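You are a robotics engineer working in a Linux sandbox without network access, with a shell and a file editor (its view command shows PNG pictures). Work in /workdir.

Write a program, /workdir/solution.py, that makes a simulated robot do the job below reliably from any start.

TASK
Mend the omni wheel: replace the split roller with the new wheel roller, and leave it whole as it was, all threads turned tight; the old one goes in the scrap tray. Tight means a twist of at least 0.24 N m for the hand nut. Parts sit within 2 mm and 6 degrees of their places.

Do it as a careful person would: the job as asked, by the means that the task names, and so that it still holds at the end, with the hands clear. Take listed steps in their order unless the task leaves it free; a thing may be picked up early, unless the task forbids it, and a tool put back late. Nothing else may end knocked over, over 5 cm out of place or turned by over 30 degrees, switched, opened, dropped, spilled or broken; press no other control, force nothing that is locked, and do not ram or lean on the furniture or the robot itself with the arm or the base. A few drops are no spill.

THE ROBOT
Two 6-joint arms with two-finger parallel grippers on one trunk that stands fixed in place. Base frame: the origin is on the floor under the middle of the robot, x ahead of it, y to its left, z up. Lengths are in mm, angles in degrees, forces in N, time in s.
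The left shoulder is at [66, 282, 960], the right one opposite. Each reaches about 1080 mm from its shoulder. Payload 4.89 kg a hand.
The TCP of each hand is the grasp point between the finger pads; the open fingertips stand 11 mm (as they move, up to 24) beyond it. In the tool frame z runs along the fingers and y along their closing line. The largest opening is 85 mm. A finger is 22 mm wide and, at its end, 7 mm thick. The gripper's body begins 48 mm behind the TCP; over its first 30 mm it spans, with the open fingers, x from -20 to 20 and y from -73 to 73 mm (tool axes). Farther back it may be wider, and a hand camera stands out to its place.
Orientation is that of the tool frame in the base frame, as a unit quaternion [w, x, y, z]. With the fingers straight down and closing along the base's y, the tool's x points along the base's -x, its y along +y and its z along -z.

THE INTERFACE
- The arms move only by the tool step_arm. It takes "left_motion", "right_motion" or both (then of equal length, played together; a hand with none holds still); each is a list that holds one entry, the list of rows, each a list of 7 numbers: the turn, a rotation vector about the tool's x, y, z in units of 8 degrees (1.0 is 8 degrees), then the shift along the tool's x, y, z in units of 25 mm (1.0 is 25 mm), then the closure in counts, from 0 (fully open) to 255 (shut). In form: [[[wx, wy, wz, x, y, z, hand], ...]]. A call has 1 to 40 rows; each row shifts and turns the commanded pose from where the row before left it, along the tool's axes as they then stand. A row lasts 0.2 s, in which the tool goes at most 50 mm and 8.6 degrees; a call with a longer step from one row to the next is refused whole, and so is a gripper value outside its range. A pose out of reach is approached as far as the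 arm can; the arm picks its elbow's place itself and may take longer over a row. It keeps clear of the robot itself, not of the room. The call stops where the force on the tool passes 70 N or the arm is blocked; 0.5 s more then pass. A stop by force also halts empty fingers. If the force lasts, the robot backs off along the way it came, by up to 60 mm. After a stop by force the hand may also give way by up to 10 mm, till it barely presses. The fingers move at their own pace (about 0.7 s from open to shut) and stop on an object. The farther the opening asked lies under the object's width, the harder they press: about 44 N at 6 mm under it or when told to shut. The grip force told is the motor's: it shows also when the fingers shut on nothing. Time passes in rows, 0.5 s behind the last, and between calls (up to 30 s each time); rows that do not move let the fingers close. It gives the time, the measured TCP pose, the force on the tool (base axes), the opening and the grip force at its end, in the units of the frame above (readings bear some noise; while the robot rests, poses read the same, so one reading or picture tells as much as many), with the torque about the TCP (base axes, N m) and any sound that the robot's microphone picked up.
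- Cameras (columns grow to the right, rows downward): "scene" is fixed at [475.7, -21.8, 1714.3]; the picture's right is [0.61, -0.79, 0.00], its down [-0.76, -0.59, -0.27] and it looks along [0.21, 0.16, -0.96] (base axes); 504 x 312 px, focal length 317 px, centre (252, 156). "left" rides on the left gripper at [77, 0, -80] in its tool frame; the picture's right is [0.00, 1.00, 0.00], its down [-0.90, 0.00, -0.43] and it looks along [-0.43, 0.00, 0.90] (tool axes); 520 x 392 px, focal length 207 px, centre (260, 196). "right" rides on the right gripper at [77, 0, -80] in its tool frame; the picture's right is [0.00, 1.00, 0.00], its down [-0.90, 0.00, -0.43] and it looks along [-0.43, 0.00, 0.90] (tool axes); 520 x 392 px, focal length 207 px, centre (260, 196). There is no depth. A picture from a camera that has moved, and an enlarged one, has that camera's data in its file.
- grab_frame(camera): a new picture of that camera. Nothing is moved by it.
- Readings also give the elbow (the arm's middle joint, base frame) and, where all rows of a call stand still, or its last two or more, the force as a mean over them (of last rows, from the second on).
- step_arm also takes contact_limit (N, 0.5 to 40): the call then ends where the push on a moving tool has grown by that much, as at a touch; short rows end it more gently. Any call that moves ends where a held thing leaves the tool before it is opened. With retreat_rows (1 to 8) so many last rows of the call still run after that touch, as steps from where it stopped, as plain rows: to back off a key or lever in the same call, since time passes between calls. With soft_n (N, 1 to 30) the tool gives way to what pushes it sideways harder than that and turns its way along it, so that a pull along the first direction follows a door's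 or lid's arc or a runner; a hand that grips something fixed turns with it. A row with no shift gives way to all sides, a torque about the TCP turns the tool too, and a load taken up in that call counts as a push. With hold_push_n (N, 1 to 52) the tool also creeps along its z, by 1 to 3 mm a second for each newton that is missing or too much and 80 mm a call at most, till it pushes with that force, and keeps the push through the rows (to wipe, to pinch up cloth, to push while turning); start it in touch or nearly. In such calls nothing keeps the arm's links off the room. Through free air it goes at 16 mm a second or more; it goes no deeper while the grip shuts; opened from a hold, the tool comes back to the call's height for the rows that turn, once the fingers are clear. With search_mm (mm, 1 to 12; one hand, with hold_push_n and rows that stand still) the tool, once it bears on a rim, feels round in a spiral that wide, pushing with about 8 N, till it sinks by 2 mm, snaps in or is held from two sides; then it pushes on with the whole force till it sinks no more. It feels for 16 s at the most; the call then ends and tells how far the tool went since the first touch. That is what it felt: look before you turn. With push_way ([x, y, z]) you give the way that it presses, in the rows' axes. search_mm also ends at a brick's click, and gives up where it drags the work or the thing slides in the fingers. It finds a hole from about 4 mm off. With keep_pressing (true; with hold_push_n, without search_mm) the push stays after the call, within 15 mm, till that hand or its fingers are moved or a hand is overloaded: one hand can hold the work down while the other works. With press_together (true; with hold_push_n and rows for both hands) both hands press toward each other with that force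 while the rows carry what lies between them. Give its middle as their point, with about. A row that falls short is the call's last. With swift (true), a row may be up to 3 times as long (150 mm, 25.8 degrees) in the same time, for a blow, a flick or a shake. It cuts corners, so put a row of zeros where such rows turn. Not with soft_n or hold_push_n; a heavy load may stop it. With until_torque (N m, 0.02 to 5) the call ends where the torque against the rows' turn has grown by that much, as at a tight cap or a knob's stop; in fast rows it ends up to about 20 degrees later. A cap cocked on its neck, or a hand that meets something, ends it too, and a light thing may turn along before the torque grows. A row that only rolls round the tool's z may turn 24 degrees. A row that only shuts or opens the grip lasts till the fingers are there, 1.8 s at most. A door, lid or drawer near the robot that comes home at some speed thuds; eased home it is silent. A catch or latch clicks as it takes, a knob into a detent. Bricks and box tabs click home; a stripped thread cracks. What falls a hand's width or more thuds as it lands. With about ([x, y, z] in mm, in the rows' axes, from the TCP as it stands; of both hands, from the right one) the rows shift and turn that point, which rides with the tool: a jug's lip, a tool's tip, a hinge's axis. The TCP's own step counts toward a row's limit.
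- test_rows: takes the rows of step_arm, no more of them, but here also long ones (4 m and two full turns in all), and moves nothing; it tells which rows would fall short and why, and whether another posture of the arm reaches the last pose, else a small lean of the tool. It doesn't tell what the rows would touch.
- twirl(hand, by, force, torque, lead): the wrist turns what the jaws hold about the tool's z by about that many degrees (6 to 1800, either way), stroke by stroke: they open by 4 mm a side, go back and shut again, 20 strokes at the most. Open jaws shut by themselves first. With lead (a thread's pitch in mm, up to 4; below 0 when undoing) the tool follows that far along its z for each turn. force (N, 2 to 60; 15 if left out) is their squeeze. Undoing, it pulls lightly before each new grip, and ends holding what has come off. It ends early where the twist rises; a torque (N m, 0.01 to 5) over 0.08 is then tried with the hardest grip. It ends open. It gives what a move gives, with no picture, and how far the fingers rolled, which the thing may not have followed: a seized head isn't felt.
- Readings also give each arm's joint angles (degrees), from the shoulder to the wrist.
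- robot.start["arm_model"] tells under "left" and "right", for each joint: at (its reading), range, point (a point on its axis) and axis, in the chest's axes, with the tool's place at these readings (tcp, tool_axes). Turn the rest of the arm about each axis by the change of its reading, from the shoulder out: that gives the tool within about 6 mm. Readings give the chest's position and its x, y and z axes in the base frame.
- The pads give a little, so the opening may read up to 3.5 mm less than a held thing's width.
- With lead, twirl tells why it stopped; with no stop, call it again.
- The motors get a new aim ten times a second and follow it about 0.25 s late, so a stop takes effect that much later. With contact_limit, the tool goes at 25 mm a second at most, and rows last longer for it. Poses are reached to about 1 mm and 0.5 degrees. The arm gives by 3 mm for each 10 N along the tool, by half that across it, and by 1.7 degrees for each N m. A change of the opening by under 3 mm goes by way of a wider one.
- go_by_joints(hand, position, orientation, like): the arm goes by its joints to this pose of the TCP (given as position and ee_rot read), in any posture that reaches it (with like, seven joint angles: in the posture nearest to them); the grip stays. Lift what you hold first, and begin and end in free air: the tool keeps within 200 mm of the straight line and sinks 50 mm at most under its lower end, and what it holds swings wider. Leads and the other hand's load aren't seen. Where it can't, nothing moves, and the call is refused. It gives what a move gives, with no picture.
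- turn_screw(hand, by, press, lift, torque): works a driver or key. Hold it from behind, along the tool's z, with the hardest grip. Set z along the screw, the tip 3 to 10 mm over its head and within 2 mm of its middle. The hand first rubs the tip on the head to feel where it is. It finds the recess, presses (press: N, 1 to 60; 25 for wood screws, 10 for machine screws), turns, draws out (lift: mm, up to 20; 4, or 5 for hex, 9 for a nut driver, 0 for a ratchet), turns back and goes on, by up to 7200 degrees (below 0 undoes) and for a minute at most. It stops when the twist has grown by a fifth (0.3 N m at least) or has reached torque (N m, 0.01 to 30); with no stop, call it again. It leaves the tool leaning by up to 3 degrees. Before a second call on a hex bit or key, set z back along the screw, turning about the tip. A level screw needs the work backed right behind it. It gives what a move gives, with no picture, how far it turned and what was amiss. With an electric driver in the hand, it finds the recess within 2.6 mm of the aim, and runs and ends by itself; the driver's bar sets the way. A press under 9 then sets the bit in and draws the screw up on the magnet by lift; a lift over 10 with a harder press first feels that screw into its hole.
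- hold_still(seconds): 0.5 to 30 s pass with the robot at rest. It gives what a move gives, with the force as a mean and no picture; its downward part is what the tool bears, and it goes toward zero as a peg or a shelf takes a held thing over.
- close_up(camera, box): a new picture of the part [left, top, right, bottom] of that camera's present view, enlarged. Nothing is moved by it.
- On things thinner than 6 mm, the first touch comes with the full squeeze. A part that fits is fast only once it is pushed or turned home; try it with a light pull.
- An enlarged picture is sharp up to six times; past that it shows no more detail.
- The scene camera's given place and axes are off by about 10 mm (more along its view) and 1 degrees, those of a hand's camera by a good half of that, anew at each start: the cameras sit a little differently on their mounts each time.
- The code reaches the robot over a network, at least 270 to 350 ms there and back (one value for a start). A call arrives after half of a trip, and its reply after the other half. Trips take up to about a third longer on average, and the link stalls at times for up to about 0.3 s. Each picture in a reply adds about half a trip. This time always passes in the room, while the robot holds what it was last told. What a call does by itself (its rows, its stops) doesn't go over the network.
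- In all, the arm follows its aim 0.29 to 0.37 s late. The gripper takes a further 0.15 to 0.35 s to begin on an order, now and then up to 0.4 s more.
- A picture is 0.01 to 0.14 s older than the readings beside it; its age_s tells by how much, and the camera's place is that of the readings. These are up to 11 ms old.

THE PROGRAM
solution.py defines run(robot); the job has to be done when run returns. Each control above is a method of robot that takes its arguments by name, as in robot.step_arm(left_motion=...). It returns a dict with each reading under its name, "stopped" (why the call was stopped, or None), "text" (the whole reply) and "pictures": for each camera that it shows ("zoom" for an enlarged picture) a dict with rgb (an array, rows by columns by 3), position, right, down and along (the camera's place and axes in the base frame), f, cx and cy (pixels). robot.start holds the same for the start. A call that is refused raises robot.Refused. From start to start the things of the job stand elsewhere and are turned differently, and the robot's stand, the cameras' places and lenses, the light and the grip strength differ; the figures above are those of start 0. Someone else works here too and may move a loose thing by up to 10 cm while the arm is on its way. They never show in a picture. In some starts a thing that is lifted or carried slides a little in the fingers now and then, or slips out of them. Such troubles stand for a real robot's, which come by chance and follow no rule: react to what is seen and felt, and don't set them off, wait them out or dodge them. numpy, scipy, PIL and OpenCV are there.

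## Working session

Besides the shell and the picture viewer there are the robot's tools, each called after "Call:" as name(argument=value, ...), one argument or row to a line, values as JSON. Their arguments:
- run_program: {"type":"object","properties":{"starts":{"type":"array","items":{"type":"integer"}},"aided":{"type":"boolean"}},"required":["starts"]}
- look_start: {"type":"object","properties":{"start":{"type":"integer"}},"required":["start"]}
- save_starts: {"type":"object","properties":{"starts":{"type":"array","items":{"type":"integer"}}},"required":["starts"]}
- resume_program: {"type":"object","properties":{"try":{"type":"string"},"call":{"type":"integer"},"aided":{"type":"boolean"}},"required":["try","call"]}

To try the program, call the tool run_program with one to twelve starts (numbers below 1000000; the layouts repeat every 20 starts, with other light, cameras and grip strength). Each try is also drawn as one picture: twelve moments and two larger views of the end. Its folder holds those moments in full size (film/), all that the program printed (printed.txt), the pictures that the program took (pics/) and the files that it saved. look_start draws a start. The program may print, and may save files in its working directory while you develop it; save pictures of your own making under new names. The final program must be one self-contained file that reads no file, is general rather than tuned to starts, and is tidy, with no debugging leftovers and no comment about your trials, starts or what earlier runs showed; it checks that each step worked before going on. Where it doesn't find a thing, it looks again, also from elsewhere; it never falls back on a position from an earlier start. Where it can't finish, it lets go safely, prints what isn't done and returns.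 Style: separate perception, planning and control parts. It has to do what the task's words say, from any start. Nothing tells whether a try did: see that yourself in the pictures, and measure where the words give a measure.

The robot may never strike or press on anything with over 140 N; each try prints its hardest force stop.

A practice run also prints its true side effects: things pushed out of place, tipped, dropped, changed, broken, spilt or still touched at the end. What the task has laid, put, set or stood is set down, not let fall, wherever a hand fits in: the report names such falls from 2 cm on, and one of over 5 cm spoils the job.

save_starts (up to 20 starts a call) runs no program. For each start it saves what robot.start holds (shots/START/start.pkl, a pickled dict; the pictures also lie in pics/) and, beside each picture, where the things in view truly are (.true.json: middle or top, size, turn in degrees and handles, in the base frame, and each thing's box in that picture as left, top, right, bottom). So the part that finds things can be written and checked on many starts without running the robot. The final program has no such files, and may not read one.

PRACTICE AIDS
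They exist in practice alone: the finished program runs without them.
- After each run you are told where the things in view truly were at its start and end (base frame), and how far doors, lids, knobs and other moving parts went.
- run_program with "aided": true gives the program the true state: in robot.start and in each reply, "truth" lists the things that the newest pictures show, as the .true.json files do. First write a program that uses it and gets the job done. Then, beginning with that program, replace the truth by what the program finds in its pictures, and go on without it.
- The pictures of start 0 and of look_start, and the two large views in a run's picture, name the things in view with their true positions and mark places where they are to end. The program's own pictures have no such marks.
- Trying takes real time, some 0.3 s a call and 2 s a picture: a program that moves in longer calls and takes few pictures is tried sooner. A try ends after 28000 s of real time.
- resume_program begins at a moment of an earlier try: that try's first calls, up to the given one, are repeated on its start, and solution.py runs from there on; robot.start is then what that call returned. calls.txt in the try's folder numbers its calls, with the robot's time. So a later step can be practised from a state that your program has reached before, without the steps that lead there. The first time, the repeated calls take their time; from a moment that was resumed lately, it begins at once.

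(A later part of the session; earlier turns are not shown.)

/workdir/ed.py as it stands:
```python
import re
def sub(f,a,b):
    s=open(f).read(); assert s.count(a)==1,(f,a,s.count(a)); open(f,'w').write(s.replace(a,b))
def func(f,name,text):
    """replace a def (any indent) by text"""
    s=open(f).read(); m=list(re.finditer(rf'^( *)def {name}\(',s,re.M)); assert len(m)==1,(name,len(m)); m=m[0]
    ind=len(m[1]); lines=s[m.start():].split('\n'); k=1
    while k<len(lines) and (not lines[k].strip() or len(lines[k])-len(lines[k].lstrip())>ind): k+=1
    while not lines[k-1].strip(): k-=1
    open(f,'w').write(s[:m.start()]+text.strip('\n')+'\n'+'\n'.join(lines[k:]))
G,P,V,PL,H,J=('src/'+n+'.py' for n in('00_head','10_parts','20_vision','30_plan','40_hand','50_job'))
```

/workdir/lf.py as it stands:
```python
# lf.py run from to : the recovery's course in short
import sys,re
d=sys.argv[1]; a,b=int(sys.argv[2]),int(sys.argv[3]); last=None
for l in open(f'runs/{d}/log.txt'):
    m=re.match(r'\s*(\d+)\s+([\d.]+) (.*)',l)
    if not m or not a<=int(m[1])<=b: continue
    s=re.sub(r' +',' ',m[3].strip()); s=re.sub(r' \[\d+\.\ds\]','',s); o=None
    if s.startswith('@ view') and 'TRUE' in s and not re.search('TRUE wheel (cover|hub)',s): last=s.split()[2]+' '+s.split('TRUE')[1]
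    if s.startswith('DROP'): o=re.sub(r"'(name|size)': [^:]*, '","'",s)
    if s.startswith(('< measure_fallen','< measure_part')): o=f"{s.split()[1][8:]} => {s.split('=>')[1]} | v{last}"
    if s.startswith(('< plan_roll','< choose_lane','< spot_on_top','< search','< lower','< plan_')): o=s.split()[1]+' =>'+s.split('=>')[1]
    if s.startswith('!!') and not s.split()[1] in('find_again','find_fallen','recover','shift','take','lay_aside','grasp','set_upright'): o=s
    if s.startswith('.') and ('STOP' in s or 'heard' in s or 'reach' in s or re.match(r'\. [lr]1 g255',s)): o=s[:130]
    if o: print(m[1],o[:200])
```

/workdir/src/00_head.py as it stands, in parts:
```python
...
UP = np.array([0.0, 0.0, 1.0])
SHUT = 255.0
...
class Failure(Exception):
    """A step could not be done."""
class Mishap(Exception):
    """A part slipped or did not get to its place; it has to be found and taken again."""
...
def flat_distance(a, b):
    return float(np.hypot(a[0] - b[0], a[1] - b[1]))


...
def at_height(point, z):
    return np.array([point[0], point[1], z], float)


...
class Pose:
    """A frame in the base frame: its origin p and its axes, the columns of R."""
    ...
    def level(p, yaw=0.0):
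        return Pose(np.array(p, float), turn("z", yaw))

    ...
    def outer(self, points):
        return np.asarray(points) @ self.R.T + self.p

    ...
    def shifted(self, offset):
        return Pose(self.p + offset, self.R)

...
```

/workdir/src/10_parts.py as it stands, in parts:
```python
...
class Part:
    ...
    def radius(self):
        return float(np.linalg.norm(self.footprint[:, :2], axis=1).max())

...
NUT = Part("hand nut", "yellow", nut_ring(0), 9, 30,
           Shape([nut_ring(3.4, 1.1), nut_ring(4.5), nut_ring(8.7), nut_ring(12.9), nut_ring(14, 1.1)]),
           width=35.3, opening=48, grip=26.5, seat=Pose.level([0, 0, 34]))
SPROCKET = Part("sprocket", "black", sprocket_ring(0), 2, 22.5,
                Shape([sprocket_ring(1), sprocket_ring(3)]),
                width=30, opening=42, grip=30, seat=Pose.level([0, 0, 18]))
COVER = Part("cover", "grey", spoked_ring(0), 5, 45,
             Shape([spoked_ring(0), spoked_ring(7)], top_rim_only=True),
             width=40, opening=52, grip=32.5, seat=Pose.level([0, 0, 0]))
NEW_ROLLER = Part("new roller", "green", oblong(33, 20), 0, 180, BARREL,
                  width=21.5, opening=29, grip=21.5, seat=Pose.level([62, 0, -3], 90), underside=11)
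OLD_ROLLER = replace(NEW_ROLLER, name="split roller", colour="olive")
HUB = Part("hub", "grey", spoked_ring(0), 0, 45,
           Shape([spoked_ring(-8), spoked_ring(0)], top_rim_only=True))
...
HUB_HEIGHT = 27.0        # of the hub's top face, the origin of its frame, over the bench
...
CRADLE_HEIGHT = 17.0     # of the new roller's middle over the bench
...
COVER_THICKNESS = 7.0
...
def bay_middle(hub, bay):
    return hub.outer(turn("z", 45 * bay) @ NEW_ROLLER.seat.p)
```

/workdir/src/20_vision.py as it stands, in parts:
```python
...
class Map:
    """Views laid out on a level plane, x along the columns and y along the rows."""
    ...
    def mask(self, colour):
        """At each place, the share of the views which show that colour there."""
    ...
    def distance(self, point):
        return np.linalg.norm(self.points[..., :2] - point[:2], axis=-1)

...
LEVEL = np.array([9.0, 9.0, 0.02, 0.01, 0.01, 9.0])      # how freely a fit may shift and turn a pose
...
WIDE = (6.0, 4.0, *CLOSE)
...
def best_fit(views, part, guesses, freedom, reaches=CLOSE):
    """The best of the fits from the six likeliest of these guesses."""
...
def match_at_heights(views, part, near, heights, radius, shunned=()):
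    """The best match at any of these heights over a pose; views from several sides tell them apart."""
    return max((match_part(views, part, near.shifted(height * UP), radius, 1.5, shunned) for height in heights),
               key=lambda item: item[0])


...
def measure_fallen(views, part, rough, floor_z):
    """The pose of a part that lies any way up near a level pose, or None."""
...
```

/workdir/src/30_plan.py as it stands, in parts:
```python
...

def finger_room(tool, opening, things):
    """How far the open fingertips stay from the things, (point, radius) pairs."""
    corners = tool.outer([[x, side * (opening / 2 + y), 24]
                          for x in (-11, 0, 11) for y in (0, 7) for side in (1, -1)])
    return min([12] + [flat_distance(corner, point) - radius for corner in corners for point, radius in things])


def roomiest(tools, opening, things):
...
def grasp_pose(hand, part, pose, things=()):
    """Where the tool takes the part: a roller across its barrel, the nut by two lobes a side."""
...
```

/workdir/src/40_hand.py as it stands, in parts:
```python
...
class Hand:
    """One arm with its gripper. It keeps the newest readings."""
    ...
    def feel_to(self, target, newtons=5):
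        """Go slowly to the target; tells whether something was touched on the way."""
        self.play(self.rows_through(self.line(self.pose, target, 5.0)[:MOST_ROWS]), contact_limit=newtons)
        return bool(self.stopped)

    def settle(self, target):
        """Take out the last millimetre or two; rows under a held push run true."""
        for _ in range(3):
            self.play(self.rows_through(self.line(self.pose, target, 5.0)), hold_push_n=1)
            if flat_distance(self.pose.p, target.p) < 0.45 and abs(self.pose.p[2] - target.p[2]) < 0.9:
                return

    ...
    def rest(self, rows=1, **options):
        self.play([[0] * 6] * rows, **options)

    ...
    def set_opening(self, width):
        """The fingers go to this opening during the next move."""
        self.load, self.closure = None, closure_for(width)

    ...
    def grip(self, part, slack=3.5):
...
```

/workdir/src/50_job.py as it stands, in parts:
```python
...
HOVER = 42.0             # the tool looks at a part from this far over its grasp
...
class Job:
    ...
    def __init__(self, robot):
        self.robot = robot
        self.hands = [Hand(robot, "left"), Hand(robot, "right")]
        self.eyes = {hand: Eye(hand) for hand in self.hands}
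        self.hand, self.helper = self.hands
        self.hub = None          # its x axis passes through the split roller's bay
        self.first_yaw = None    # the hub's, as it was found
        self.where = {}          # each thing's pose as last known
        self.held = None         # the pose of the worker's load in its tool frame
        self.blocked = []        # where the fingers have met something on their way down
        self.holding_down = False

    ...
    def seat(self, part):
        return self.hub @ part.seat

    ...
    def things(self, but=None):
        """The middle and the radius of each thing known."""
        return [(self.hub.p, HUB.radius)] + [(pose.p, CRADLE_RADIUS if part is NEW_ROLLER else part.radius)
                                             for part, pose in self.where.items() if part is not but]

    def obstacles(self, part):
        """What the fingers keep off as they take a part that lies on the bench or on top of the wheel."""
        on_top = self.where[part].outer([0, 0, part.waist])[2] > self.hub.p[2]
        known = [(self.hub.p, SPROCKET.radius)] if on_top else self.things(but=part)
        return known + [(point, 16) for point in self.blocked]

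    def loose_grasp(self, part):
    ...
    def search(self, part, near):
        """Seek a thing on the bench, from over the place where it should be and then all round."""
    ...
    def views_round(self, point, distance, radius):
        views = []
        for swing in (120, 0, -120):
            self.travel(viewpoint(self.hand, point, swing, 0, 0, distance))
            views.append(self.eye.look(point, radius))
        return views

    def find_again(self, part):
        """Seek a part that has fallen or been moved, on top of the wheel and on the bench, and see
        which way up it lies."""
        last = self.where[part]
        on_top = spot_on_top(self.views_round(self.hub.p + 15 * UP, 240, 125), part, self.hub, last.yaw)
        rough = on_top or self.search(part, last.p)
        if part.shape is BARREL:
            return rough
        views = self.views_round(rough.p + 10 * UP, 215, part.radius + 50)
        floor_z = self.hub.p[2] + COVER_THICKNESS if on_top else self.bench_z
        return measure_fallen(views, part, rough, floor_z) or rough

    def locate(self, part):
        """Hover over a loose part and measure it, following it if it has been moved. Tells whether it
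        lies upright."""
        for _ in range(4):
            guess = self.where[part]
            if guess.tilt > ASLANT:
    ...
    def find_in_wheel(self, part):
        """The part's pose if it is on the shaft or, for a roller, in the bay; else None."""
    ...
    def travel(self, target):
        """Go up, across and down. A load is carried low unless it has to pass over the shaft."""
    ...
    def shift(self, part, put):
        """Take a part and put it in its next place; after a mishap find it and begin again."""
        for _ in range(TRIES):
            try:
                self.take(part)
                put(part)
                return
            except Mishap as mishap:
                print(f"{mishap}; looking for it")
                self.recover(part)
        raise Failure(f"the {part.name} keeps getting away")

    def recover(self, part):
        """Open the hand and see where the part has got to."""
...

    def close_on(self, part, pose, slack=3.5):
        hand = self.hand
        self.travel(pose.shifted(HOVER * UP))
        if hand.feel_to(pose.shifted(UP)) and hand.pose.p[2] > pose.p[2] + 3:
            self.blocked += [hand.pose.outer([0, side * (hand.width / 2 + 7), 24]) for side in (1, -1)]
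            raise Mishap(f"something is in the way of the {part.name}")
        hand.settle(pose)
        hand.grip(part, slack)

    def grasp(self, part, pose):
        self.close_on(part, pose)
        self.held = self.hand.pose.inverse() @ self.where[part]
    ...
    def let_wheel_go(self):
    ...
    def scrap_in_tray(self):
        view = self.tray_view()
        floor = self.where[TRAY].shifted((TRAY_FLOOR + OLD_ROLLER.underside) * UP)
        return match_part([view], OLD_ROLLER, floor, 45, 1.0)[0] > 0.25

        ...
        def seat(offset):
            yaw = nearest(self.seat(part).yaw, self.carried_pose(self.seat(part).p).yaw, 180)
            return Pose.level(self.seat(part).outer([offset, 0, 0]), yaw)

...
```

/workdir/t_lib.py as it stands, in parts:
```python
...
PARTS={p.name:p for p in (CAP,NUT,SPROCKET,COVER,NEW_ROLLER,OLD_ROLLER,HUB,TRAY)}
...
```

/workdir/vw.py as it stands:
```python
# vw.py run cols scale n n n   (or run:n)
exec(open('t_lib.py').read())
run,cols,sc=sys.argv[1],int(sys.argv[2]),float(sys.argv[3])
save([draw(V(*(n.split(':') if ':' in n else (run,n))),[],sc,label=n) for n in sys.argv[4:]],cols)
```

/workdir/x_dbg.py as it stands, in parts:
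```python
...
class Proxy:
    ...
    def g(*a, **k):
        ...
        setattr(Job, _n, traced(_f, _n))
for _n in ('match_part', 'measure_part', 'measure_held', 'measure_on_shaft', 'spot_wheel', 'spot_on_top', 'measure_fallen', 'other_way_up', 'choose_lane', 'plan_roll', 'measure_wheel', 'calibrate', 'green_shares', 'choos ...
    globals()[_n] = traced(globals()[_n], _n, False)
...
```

Call:
run_program(
  starts=[104,105,106,109,110,111],
  aided=true,
)

```text
start 104: the program ran to its end; ended at 774 s after 292 calls; force stops 0; side effects: omni nut on the floor; picture: runs/033_start104/film.png
truly, at the start (base frame, mm): wheel roller middle [607.0, 6.0, 764.0], turned -45.0 degrees; wheel roller middle [651.0, -13.0, 764.0], turned 0.0 degrees; wheel roller middle [694.0, 6.0, 764.0], turned 45.0 degrees; wheel roller middle [713.0, 49.0, 764.0], turned 90.0 degrees; wheel roller middle [694.0, 93.0, 764.0], turned 135.0 degrees; wheel roller middle [651.0, 111.0, 764.0], turned 180.0 degrees; wheel roller middle [607.0, 93.0, 764.0], turned -135.0 degrees; wheel roller middle [809.0, 108.0, 757.0], turned -142.0 degrees; wheel cover middle [651.0, 49.0, 776.0], turned -135.0 degrees; drive sprocket middle [651.0, 49.0, 793.0], turned -135.0 degrees; hand nut middle [651.0, 49.0, 808.0], turned -135.0 degrees; hub cap middle [651.0, 49.0, 824.0], turned -135.0 degrees; split roller middle [589.0, 49.0, 764.0], turned -90.0 degrees; omni scrap top [469.0, -17.0, 744.0], turned -108.0 degrees; scrap tray middle [469.0, -17.0, 753.0], turned -108.0 degrees; wheel hub middle [651.0, 49.0, 789.0], turned -135.0 degrees
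truly, at the end (base frame, mm): wheel roller middle [608.0, 4.0, 764.0], turned -43.0 degrees; wheel roller middle [653.0, -13.0, 764.0], turned 2.0 degrees; wheel roller middle [696.0, 7.0, 764.0], turned 47.0 degrees; wheel roller middle [712.0, 51.0, 764.0], turned 92.0 degrees; wheel roller middle [693.0, 94.0, 764.0], turned 137.0 degrees; wheel roller middle [649.0, 112.0, 764.0], turned -178.0 degrees; wheel roller middle [605.0, 92.0, 764.0], turned -133.0 degrees; wheel roller middle [809.0, 108.0, 757.0], turned -142.0 degrees; wheel cover middle [651.0, 49.0, 776.0], turned -133.0 degrees; drive sprocket middle [651.0, 49.0, 793.0], turned -133.0 degrees; hand nut middle [686.0, 152.0, 7.0], turned 158.0 degrees; hub cap middle [530.0, 97.0, 747.0], turned -33.0 degrees; split roller middle [588.0, 47.0, 764.0], turned -88.0 degrees; omni scrap top [469.0, -17.0, 744.0], turned -108.0 degrees
done: find the wheel, the new roller and the tray
LAND hub cap r 127 tilt 180 z [740.0, 755.0] call 58
dropped; looking for it
done: take off the hub cap
LAND hand nut r 109 tilt 180 z [0.0, 14.0] call 255
dropped; looking for it
stopped because the hand nut is nowhere to be seen
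not done: take off the hand nut; take off the sprocket; take off the cover; put the split roller in the scrap tray; fit the new roller; put back the cover; put back the sprocket; screw the hand nut tight; push on the hub cap; check the wheel and the tray
sim time 774.3 calls 292 looks 77

start 105: the program ran to its end; ended at 1250 s after 450 calls; force stops 0; side effects: none; picture: runs/033_start105/film.png
truly, at the start (base frame, mm): wheel roller middle [536.0, 6.0, 764.0], turned -45.0 degrees; wheel roller middle [580.0, -13.0, 764.0], turned 0.0 degrees; wheel roller middle [624.0, 6.0, 764.0], turned 45.0 degrees; wheel roller middle [642.0, 49.0, 764.0], turned 90.0 degrees; wheel roller middle [624.0, 93.0, 764.0], turned 135.0 degrees; wheel roller middle [580.0, 111.0, 764.0], turned 180.0 degrees; wheel roller middle [536.0, 93.0, 764.0], turned -135.0 degrees; wheel roller middle [597.0, 229.0, 757.0], turned -164.0 degrees; wheel cover middle [580.0, 49.0, 776.0], turned -135.0 degrees; drive sprocket middle [580.0, 49.0, 793.0], turned -135.0 degrees; hand nut middle [580.0, 49.0, 808.0], turned -135.0 degrees; hub cap middle [580.0, 49.0, 824.0], turned -135.0 degrees; split roller middle [518.0, 49.0, 764.0], turned -90.0 degrees; omni scrap top [497.0, 166.0, 744.0], turned 38.0 degrees; roller cradle middle [597.0, 228.0, 749.0], turned -164.0 degrees; folded t-shirt middle [821.0, 287.0, 771.0], turned -134.0 degrees
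truly, at the end (base frame, mm): wheel roller middle [538.0, 4.0, 764.0], turned -43.0 degrees; wheel roller middle [582.0, -12.0, 764.0], turned 2.0 degrees; wheel roller middle [625.0, 7.0, 764.0], turned 47.0 degrees; wheel roller middle [642.0, 51.0, 764.0], turned 92.0 degrees; wheel roller middle [622.0, 95.0, 764.0], turned 137.0 degrees; wheel roller middle [578.0, 112.0, 764.0], turned -178.0 degrees; wheel roller middle [534.0, 92.0, 764.0], turned -133.0 degrees; wheel roller middle [597.0, 229.0, 757.0], turned -164.0 degrees; wheel cover middle [580.0, 49.0, 776.0], turned -133.0 degrees; drive sprocket middle [580.0, 49.0, 793.0], turned -133.0 degrees; hand nut middle [752.0, 188.0, 747.0], turned -44.0 degrees; hub cap middle [672.0, 173.0, 747.0], turned -23.0 degrees; split roller middle [518.0, 47.0, 764.0], turned -88.0 degrees; omni scrap top [497.0, 166.0, 744.0], turned 38.0 degrees; scrap tray middle [497.0, 166.0, 753.0], turned 38.0 degrees; roller cradle middle [597.0, 228.0, 749.0], turned -164.0 degrees
done: find the wheel, the new roller and the tray
LAND hub cap r 131 tilt 180 z [740.0, 755.0] call 80
dropped; looking for it
done: take off the hub cap
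something is in the way of the hand nut; looking for it
something is in the way of the hand nut; looking for it
something is in the way of the hand nut; looking for it
something is in the way of the hand nut; looking for it
something is in the way of the hand nut; looking for it
stopped because the hand nut keeps getting away
not done: take off the hand nut; take off the sprocket; take off the cover; put the split roller in the scrap tray; fit the new roller; put back the cover; put back the sprocket; screw the hand nut tight; push on the hub cap; check the wheel and the tray
sim time 1249.5 calls 450 looks 132

start 106: the program ran to its end; ended at 1866 s after 707 calls; force stops 0; side effects: none; picture: runs/033_start106/film.png
truly, at the start (base frame, mm): wheel roller middle [501.0, 41.0, 764.0], turned -45.0 degrees; wheel roller middle [544.0, 23.0, 764.0], turned 0.0 degrees; wheel roller middle [588.0, 41.0, 764.0], turned 45.0 degrees; wheel roller middle [606.0, 85.0, 764.0], turned 90.0 degrees; wheel roller middle [588.0, 129.0, 764.0], turned 135.0 degrees; wheel roller middle [544.0, 147.0, 764.0], turned 180.0 degrees; wheel roller middle [501.0, 129.0, 764.0], turned -135.0 degrees; wheel roller middle [609.0, 239.0, 757.0], turned -126.0 degrees; wheel cover middle [544.0, 85.0, 776.0], turned -135.0 degrees; drive sprocket middle [544.0, 85.0, 793.0], turned -135.0 degrees; hand nut middle [544.0, 85.0, 808.0], turned -135.0 degrees; hub cap middle [544.0, 85.0, 824.0], turned -135.0 degrees; split roller middle [482.0, 85.0, 764.0], turned -90.0 degrees; omni scrap top [379.0, -5.0, 744.0], turned -159.0 degrees; folded t-shirt middle [786.0, 323.0, 771.0], turned -134.0 degrees; wheel hub middle [544.0, 85.0, 789.0], turned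 -135.0 degrees
truly, at the end (base frame, mm): wheel roller middle [500.0, 41.0, 764.0], turned -45.0 degrees; wheel roller middle [544.0, 23.0, 764.0], turned 0.0 degrees; wheel roller middle [588.0, 41.0, 764.0], turned 45.0 degrees; wheel roller middle [606.0, 85.0, 764.0], turned 90.0 degrees; wheel roller middle [588.0, 129.0, 764.0], turned 135.0 degrees; wheel roller middle [545.0, 147.0, 764.0], turned 180.0 degrees; wheel roller middle [501.0, 129.0, 764.0], turned -135.0 degrees; wheel roller middle [483.0, 85.0, 764.0], turned 90.0 degrees; wheel cover middle [544.0, 85.0, 776.0], turned -135.0 degrees; drive sprocket middle [544.0, 85.0, 793.0], turned -45.0 degrees; hand nut middle [544.0, 85.0, 808.0], turned -86.0 degrees; hub cap middle [544.0, 85.0, 824.0], turned -143.0 degrees; split roller middle [377.0, 0.0, 755.0], turned -66.0 degrees; omni scrap top [379.0, -4.0, 744.0], turned -159.0 degrees; roller cradle middle [609.0, 239.0, 749.0], turned -126.0 degrees
done: find the wheel, the new roller and the tray
LAND hub cap r 47 tilt 101 z [762.0, 795.0] call 80
dropped; looking for it
done: take off the hub cap
LAND hand nut r 136 tilt 0 z [740.0, 754.0] call 357
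dropped; looking for it
done: take off the hand nut
LAND sprocket r 140 tilt 180 z [740.0, 756.0] call 413
dropped; looking for it
done: take off the sprocket
done: take off the cover
done: put the split roller in the scrap tray
done: fit the new roller
done: put back the cover
done: put back the sprocket
done: screw the hand nut tight
done: push on the hub cap
done: check the wheel and the tray
sim time 1865.9 calls 707 looks 154

start 109: the program ran to its end; ended at 1617 s after 622 calls; force stops 0; side effects: none; picture: runs/033_start109/film.png
truly, at the start (base frame, mm): wheel roller middle [642.0, 41.0, 764.0], turned -45.0 degrees; wheel roller middle [686.0, 23.0, 764.0], turned 0.0 degrees; wheel roller middle [730.0, 41.0, 764.0], turned 45.0 degrees; wheel roller middle [748.0, 85.0, 764.0], turned 90.0 degrees; wheel roller middle [730.0, 129.0, 764.0], turned 135.0 degrees; wheel roller middle [686.0, 147.0, 764.0], turned 180.0 degrees; wheel roller middle [642.0, 129.0, 764.0], turned -135.0 degrees; wheel roller middle [813.0, 162.0, 757.0], turned -126.0 degrees; wheel cover middle [686.0, 85.0, 776.0], turned -135.0 degrees; drive sprocket middle [686.0, 85.0, 793.0], turned -135.0 degrees; hand nut middle [686.0, 85.0, 808.0], turned -135.0 degrees; hub cap middle [686.0, 85.0, 824.0], turned -135.0 degrees; split roller middle [624.0, 85.0, 764.0], turned -90.0 degrees; omni scrap top [562.0, -52.0, 744.0], turned -132.0 degrees; scrap tray middle [562.0, -52.0, 753.0], turned -132.0 degrees; folded t-shirt middle [927.0, 323.0, 771.0], turned -134.0 degrees
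truly, at the end (base frame, mm): wheel roller middle [642.0, 41.0, 764.0], turned -45.0 degrees; wheel roller middle [686.0, 23.0, 764.0], turned 0.0 degrees; wheel roller middle [729.0, 41.0, 764.0], turned 45.0 degrees; wheel roller middle [748.0, 85.0, 764.0], turned 90.0 degrees; wheel roller middle [730.0, 128.0, 764.0], turned 135.0 degrees; wheel roller middle [686.0, 147.0, 764.0], turned -180.0 degrees; wheel roller middle [643.0, 129.0, 764.0], turned -135.0 degrees; wheel roller middle [624.0, 85.0, 764.0], turned 90.0 degrees; wheel cover middle [686.0, 85.0, 776.0], turned -135.0 degrees; drive sprocket middle [686.0, 85.0, 793.0], turned 45.0 degrees; hand nut middle [686.0, 85.0, 808.0], turned 156.0 degrees; hub cap middle [686.0, 85.0, 824.0], turned -143.0 degrees; split roller middle [559.0, -48.0, 755.0], turned -42.0 degrees; omni scrap top [562.0, -52.0, 744.0], turned -132.0 degrees
done: find the wheel, the new roller and the tray
LAND hub cap r 44 tilt 44 z [761.0, 793.0] call 80
dropped; looking for it
done: take off the hub cap
LAND hand nut r 0 tilt 0 z [811.0, 825.0] call 229
dropped; looking for it
done: take off the hand nut
LAND sprocket r 26 tilt 56 z [764.0, 836.0] call 296
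dropped; looking for it
done: take off the sprocket
done: take off the cover
done: put the split roller in the scrap tray
done: fit the new roller
done: put back the cover
done: put back the sprocket
done: screw the hand nut tight
done: push on the hub cap
done: check the wheel and the tray
sim time 1617.1 calls 622 looks 138

start 110: the program ran to its end; ended at 1552 s after 630 calls; force stops 0; side effects: none; picture: runs/033_start110/film.png
truly, at the start (base frame, mm): wheel roller middle [501.0, 41.0, 764.0], turned -45.0 degrees; wheel roller middle [544.0, 23.0, 764.0], turned 0.0 degrees; wheel roller middle [588.0, 41.0, 764.0], turned 45.0 degrees; wheel roller middle [606.0, 85.0, 764.0], turned 90.0 degrees; wheel roller middle [588.0, 129.0, 764.0], turned 135.0 degrees; wheel roller middle [544.0, 147.0, 764.0], turned 180.0 degrees; wheel roller middle [501.0, 129.0, 764.0], turned -135.0 degrees; wheel roller middle [638.0, 165.0, 757.0], turned -118.0 degrees; wheel cover middle [544.0, 85.0, 776.0], turned -135.0 degrees; drive sprocket middle [544.0, 85.0, 793.0], turned -135.0 degrees; hand nut middle [544.0, 85.0, 808.0], turned -135.0 degrees; hub cap middle [544.0, 85.0, 824.0], turned -135.0 degrees; split roller middle [482.0, 85.0, 764.0], turned -90.0 degrees; omni scrap top [395.0, -2.0, 744.0], turned 148.0 degrees; wheel leaflet middle [753.0, -155.0, 873.0], turned -121.0 degrees; wheel hub middle [544.0, 85.0, 789.0], turned -135.0 degrees
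truly, at the end (base frame, mm): wheel roller middle [501.0, 41.0, 764.0], turned -45.0 degrees; wheel roller middle [545.0, 23.0, 764.0], turned 0.0 degrees; wheel roller middle [588.0, 40.0, 764.0], turned 45.0 degrees; wheel roller middle [607.0, 85.0, 764.0], turned 90.0 degrees; wheel roller middle [588.0, 129.0, 764.0], turned 134.0 degrees; wheel roller middle [545.0, 147.0, 764.0], turned 180.0 degrees; wheel roller middle [501.0, 129.0, 764.0], turned -135.0 degrees; wheel roller middle [483.0, 85.0, 764.0], turned 90.0 degrees; wheel cover middle [545.0, 85.0, 776.0], turned -135.0 degrees; drive sprocket middle [544.0, 85.0, 793.0], turned -45.0 degrees; hand nut middle [545.0, 85.0, 808.0], turned 2.0 degrees; hub cap middle [545.0, 85.0, 824.0], turned -119.0 degrees; split roller middle [385.0, 3.0, 755.0], turned -126.0 degrees; omni scrap top [394.0, -2.0, 744.0], turned 148.0 degrees
done: find the wheel, the new roller and the tray
the fingers didn't close on the hub cap; looking for it
done: take off the hub cap
LAND hand nut r 123 tilt 180 z [740.0, 754.0] call 202
dropped; looking for it
done: take off the hand nut
LAND sprocket r 121 tilt 0 z [740.0, 756.0] call 378
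dropped; looking for it
done: take off the sprocket
done: take off the cover
done: put the split roller in the scrap tray
done: fit the new roller
done: put back the cover
done: put back the sprocket
done: screw the hand nut tight
done: push on the hub cap
done: check the wheel and the tray
sim time 1552.3 calls 630 looks 125

start 111: the program ran to its end; ended at 241 s after 95 calls; force stops 0; side effects: none; picture: runs/033_start111/film.png
truly, at the start (base frame, mm): wheel roller middle [607.0, 6.0, 764.0], turned -45.0 degrees; wheel roller middle [651.0, -13.0, 764.0], turned 0.0 degrees; wheel roller middle [694.0, 6.0, 764.0], turned 45.0 degrees; wheel roller middle [713.0, 49.0, 764.0], turned 90.0 degrees; wheel roller middle [694.0, 93.0, 764.0], turned 135.0 degrees; wheel roller middle [651.0, 111.0, 764.0], turned 180.0 degrees; wheel roller middle [607.0, 93.0, 764.0], turned -135.0 degrees; wheel roller middle [604.0, 162.0, 757.0], turned -150.0 degrees; wheel cover middle [651.0, 49.0, 776.0], turned -135.0 degrees; drive sprocket middle [651.0, 49.0, 793.0], turned -135.0 degrees; hand nut middle [651.0, 49.0, 808.0], turned -135.0 degrees; hub cap middle [651.0, 49.0, 824.0], turned -135.0 degrees; split roller middle [589.0, 49.0, 764.0], turned -90.0 degrees; omni scrap top [538.0, -61.0, 744.0], turned -118.0 degrees; scrap tray middle [538.0, -61.0, 753.0], turned -118.0 degrees; roller cradle middle [604.0, 161.0, 749.0], turned -150.0 degrees
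truly, at the end (base frame, mm): wheel roller middle [607.0, 5.0, 764.0], turned -45.0 degrees; wheel roller middle [651.0, -12.0, 764.0], turned 0.0 degrees; wheel roller middle [694.0, 6.0, 764.0], turned 45.0 degrees; wheel roller middle [712.0, 49.0, 764.0], turned 90.0 degrees; wheel roller middle [694.0, 93.0, 764.0], turned 135.0 degrees; wheel roller middle [651.0, 112.0, 764.0], turned 180.0 degrees; wheel roller middle [607.0, 93.0, 764.0], turned -135.0 degrees; wheel roller middle [604.0, 162.0, 757.0], turned -150.0 degrees; wheel cover middle [651.0, 49.0, 776.0], turned -135.0 degrees; drive sprocket middle [651.0, 49.0, 793.0], turned -135.0 degrees; hand nut middle [651.0, 49.0, 808.0], turned -135.0 degrees; hub cap middle [576.0, 5.0, 751.0], turned -159.0 degrees; split roller middle [589.0, 49.0, 764.0], turned -90.0 degrees; omni scrap top [538.0, -61.0, 744.0], turned -118.0 degrees
done: find the wheel, the new roller and the tray
LAND hub cap r 87 tilt 90 z [736.0, 766.0] call 58
dropped; looking for it
stopped because the hub cap is nowhere to be seen
not done: take off the hub cap; take off the hand nut; take off the sprocket; take off the cover; put the split roller in the scrap tray; fit the new roller; put back the cover; put back the sprocket; screw the hand nut tight; push on the hub cap; check the wheel and the tray
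sim time 240.6 calls 95 looks 34
```

```bash
cd /workdir; python lg.py 033_start105 200 450 0 | grep -e "close_on" -e STOP | cut -c1-140; echo; grep -e "match_part" runs/033_start111/log.txt | awk '$1>=60' | grep 330 | sed 's/.*match_part \(([^)]*)\).*=>/\1/'; N=$(grep "@ view" runs/033_start105/log.txt | awk '$1>=440' | head -1 | awk '{print $5}'); echo $N; python vw.py 033_start105 3 1 130 131 132 033_start111:21 033_start111:23 033_start111:26
```

```text
219 613.1 > close_on hub cap <[ 625.22 -161.02 770.55] y-129.1 t0.0>
249 711.5 > close_on hub cap <[ 627.72 -158.39 764.36] y143.9 t0.0>
326 900.7 > close_on hand nut <[752. 188. 766.5] y-179.0 t0.0>
328 907.5 . l9 g112 {'contact_limit': 5} p=[752. 187.7 802.4] y1.0 F=[-0.4 -0.3 0.6] Tz=0.01 w=48.1 STOP stopped in row 3 (left hand): the f
328 907.5 !! close_on Mishap something is in the way of the hand nut
351 974.6 > close_on hand nut <[751.7 188.08 766.32] y-89.2 t0.0>
353 978.5 . l9 g112 {'contact_limit': 5} p=[752. 188.6 801.7] y-269.0 F=[-0.3 0.2 1.1] Tz=0.0 w=47.6 STOP stopped in row 4 (left hand): the 
353 978.5 !! close_on Mishap something is in the way of the hand nut
376 1046.5 > close_on hand nut <[751.61 187.93 766.4 ] y-149.2 t0.0>
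378 1052.1 . l9 g112 {'contact_limit': 5} p=[751.4 187.9 794.1] y31.1 F=[ 0. -0.2 -0.1] Tz=-0.01 w=48.1 STOP stopped in row 5 (left hand): t
378 1052.1 !! close_on Mishap something is in the way of the hand nut
401 1115.8 > close_on hand nut <[751.88 187.47 766.16] y150.8 t0.0>
403 1119.5 . l9 g112 {'contact_limit': 5} p=[751.7 187.5 801.9] y-29.2 F=[0.7 0.8 0.2] Tz=0.05 w=48.1 STOP stopped in row 4 (left hand): the
403 1119.5 !! close_on Mishap something is in the way of the hand nut
426 1182.2 > close_on hand nut <[751.61 188.01 766.43] y120.9 t0.0>
428 1186.0 . l9 g112 {'contact_limit': 5} p=[751.3 189.2 801.8] y-59.1 F=[ 0.8 -0.5 -0.2] Tz=0.01 w=48.1 STOP stopped in row 4 (left hand): 
428 1186.0 !! close_on Mishap something is in the way of the hand nut

(view23, view24) (0.25, <[577.67   6.53 740.1 ] y-93.5 t0.0>) [0.1s]
(view25, view26) (0.12, <[478.14 -96.35 740.1 ] y-93.5 t0.0>) [0.1s]
(view27, view28) (0.24, <[578.14   6.15 740.1 ] y-93.5 t0.0>) [0.1s]
(view29, view30) (0.00, <[723.14 -53.85 740.1 ] y-93.5 t0.0>) [0.1s]
(view31, view32) (0.10, <[475.64 -91.35 740.1 ] y-93.5 t0.0>) [0.1s]
(view33, view34) (0.05, <[ 540.64 -133.85  740.1 ] y-93.5 t0.0>) [0.1s]
128
```

View /workdir/v/a.png

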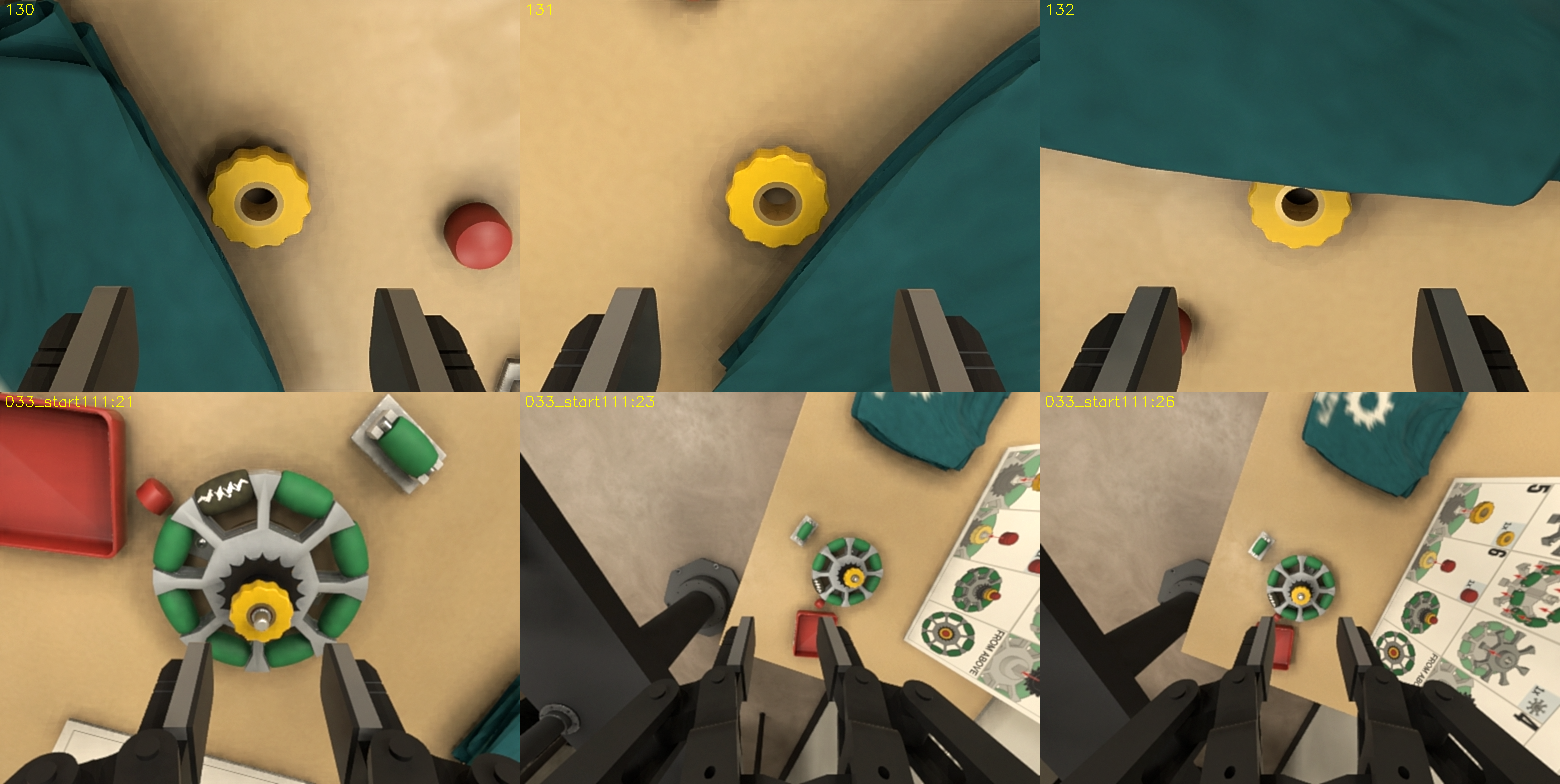

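```bash
cd /workdir && cp -r src src_033 && cat > e11.py <<'EOF'
from ed import *
# ---- perception
func(V,'spot_on_top','''
def measure_stray_roller(views, rough, bench_z):
    """The pose of the new roller near a rough one, in its cradle or else on the bare bench."""
    guesses = [Pose.level(at_height(rough.p, bench_z + height), rough.yaw + yaw)
               for height in (CRADLE_HEIGHT, NEW_ROLLER.underside) for yaw in (0, 10, -10)]
    return best_fit(views, NEW_ROLLER, guesses, LEVEL, WIDE)[0]


def spot_at_wheel(views, part, hub, yaw):
    """The rough pose of a part that lies loose on top of the wheel or right beside it, or None."""
    shunned = {COVER: [(hub.p, 40)], NEW_ROLLER: [(bay_middle(hub, bay), 18) for bay in range(1, 8)]}
    middle, heights = Pose.level(hub.p + part.underside * UP, yaw), range(0, max(21, int(part.seat.p[2]) + 7), 4)
    on_top = match_at_heights(views, part, middle, heights, HUB.radius, shunned.get(part, ()))
    beside = match_at_heights(views, part, middle, [-HUB_HEIGHT], 110, [(hub.p, HUB.radius + 5)])
    score, pose = max(on_top, beside, key=lambda item: item[0])
    return pose if score > 0.45 else None


def spot_clutter(views, point, radius):
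    """(point, radius) pairs that cover whatever stands on the bench near a part of that radius."""
    chart = Map(views, point, radius + 40, 4.0)
    covered = (chart.mask("bench") == 0) & chart.seen.any(0) & (chart.distance(point) > radius + 6)
    return [(place, 3.0) for place in chart.points[ndimage.binary_opening(covered)]]
''')
# ---- planning
func(PL,'finger_room','''
def finger_room(tool, opening, things):
    """How far the open fingertips stay from the things, (point, radius) pairs; 12 is room enough."""
    corners = tool.outer([[x, side * (opening / 2 + y), 24]
                          for x in (-11, 0, 11) for y in (0, 7) for side in (1, -1)])
    return min([12] + [np.hypot(*(corners - point).T[:2]).min() - radius for point, radius in things])
''')
# ---- job
sub(J,'''        self.blocked = []        # where the fingers have met something on their way down
''','''        self.clutter = []        # what has been seen or felt close to the part to be taken
''')
sub(J,'''        known = [(self.hub.p, SPROCKET.radius)] if on_top else self.things(but=part)
        return known + [(point, 16) for point in self.blocked]
''','''        return self.clutter + ([(self.hub.p, SPROCKET.radius)] if on_top else self.things(but=part))
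''')
func(J,'find_again','''
    def find_again(self, part):
        """Seek a part that has fallen or been moved, and see how it lies and what is near it."""
        last = self.where[part]
        rough = (spot_at_wheel(self.views_round(self.hub.p + 15 * UP, 240, 125), part, self.hub, last.yaw)
                 or self.search(part, last.p))
        on_top = rough.p[2] > self.hub.p[2] - 1
        if part is OLD_ROLLER or (part is NEW_ROLLER and on_top):
            return rough
        views = self.views_round(rough.p + 10 * UP, 215, part.radius + 50)
        if part is NEW_ROLLER:
            return measure_stray_roller(views, rough, self.bench_z)
        floor_z = self.hub.p[2] + COVER_THICKNESS if on_top else self.bench_z
        if not on_top:
            self.clutter += spot_clutter(views, at_height(rough.p, floor_z), part.radius)
        return measure_fallen(views, part, rough, floor_z) or rough
''')
func(J,'close_on','''
    def close_on(self, part, pose, slack=3.5):
        hand = self.hand
        self.travel(pose.shifted(HOVER * UP))
        if hand.feel_to(pose.shifted(UP)) and hand.pose.p[2] > pose.p[2] + 3:
            self.clutter += [(hand.pose.outer([0, side * (hand.width / 2 + 7), 24]), 16) for side in (1, -1)]
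            raise Mishap(f"something is in the way of the {part.name}")
        hand.settle(pose)
        hand.grip(part, slack)
        self.clutter = []
''')
sub(J,'''                self.recover(part)
        raise Failure(f"the {part.name} keeps getting away")
''','''            self.empty_hands(part)
            if part is OLD_ROLLER and self.scrap_in_tray():
                return
            self.where[part] = self.find_in_wheel(part) or self.find_again(part)
        raise Failure(f"the {part.name} keeps getting away")
''')
func(J,'recover','''
    def empty_hands(self, part):
        """Let go after a mishap, and note over which place on the bench the part last was."""
        last = self.hand.pose @ self.held if self.held else self.where[part]
        self.held = None
        if self.hand.closure == SHUT:
            self.hand.set_opening(max(part.opening, self.hand.width + 10))
        self.hand.rest(2)
        self.let_wheel_go()
        self.where[part] = Pose.level(at_height(last.p, self.bench_z + part.underside), last.yaw)
''')
EOF
python e11.py && sed -i "s/'spot_on_top'/'spot_at_wheel', 'measure_stray_roller'/" x_dbg.py && sed -i "s/'< spot_on_top'/'< spot_at_wheel','< measure_stray'/" lf.py && ./b.sh && python lint.py
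cat > t31.py <<'EOF'
# the new close looks on saved views
exec(open('t_lib.py').read()); exec(open('src/40_hand.py').read())
from collections import defaultdict
NAME={'hub cap':'hub cap','hand nut':'hand nut','sprocket':'drive sprocket','cover':'wheel cover','split roller':'split roller'}
res=defaultdict(list)
for d in sorted(glob.glob('runs/02[5-9]_*')+glob.glob('runs/03[1-3]*')):
    if not os.path.exists(d+'/log.txt'): continue
    k=0
    for l in open(d+'/log.txt'):
        m=re.search(r'< spot_on_top \(([^)]*)\) ([a-z ]+?) <\[([^\]]*)\] y(\S+)',l)
        if not m: continue
        k+=1
        if k%2==0 and '111' not in d: continue
        part=PARTS[m[2]]; vs=[V(d[5:],n) for n in re.findall(r'\d+',m[1])]; hub=np.array(m[3].split(),float)
        s,p=match_at_heights(vs,part,Pose.level(hub+part.underside*UP,0),[-HUB_HEIGHT],110,[(hub,HUB.radius+5)])
        tr=[np.array(t['centre']) for v in vs for t in v.truth if t['name']==NAME.get(part.name,'wheel roller') and (part is not NEW_ROLLER or flat_distance(t['centre'],hub)>70)]
        true=any(flat_distance(c,p.p)<15 for c in tr)
        res[part.name,true].append((round(s,2),d[5:]))
for k in sorted(res): print(k,len(res[k]),sorted(res[k])[-4:] if not k[1] else [s for s,_ in sorted(res[k])])
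class H: 
    base=np.array([60,420,960.]); sign=1; easy_yaw=Hand.easy_yaw
for run,ns,p,yaw in (('033_start105',(130,131,132),[752,188,740],-44),('031_start103',(126,127,128),[672,277,740],-111)):
    c=spot_clutter([V(run,n) for n in ns],np.array(p,float),NUT.radius); t=time.time(); g=grasp_pose(H(),NUT,Pose.level(p,yaw),c)
    print(run,len(c),g.p,g.yaw+180,finger_room(g,48,c),round(time.time()-t,2))
EOF
python t31.py
```

```text
1582 solution.py
undefined set()
unused {'__matmul__', '__init__', '_'}
no such attr set()
longest line 113
('cover', False) 6 [(0.09, '029_start118'), (0.25, '028_start119'), (0.28, '028_start123'), (0.51, '028_start122')]
('cover', True) 15 [0.34, 0.36, 0.36, 0.36, 0.37, 0.37, 0.37, 0.37, 0.38, 0.39, 0.41, 0.41, 0.46, 0.46, 0.46]
('hand nut', False) 20 [(0.03, '031_start103'), (0.03, '032_start100'), (0.13, '032_start109'), (0.15, '032_start107')]
('hand nut', True) 5 [0.18, 0.37, 0.37, 0.41, 0.61]
('hub cap', False) 40 [(0.33, '032_start105'), (0.33, '032_start105'), (0.33, '033_start105'), (0.39, '032_start101')]
('hub cap', True) 10 [0.22, 0.47, 0.49, 0.5, 0.51, 0.52, 0.59, 0.67, 0.78, 0.8]
('new roller', False) 1 [(0.35, '025_start112')]
('split roller', False) 4 [(0.08, '026_start116'), (0.11, '026_start113'), (0.2, '025_start114'), (0.2, '026_start115')]
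('sprocket', False) 34 [(0.4, '025_start112'), (0.4, '025_start115'), (0.41, '025_start113'), (0.42, '026_start113')]
('sprocket', True) 9 [0.36, 0.36, 0.37, 0.38, 0.38, 0.42, 0.72, 0.72, 0.76]
033_start105 254 [746.86 184.91 766.5 ] 31.0 6.369670050193745 0.03
031_start103 199 [672.  277.  766.5] 23.99999999999997 9.832636762079282 0.02
```

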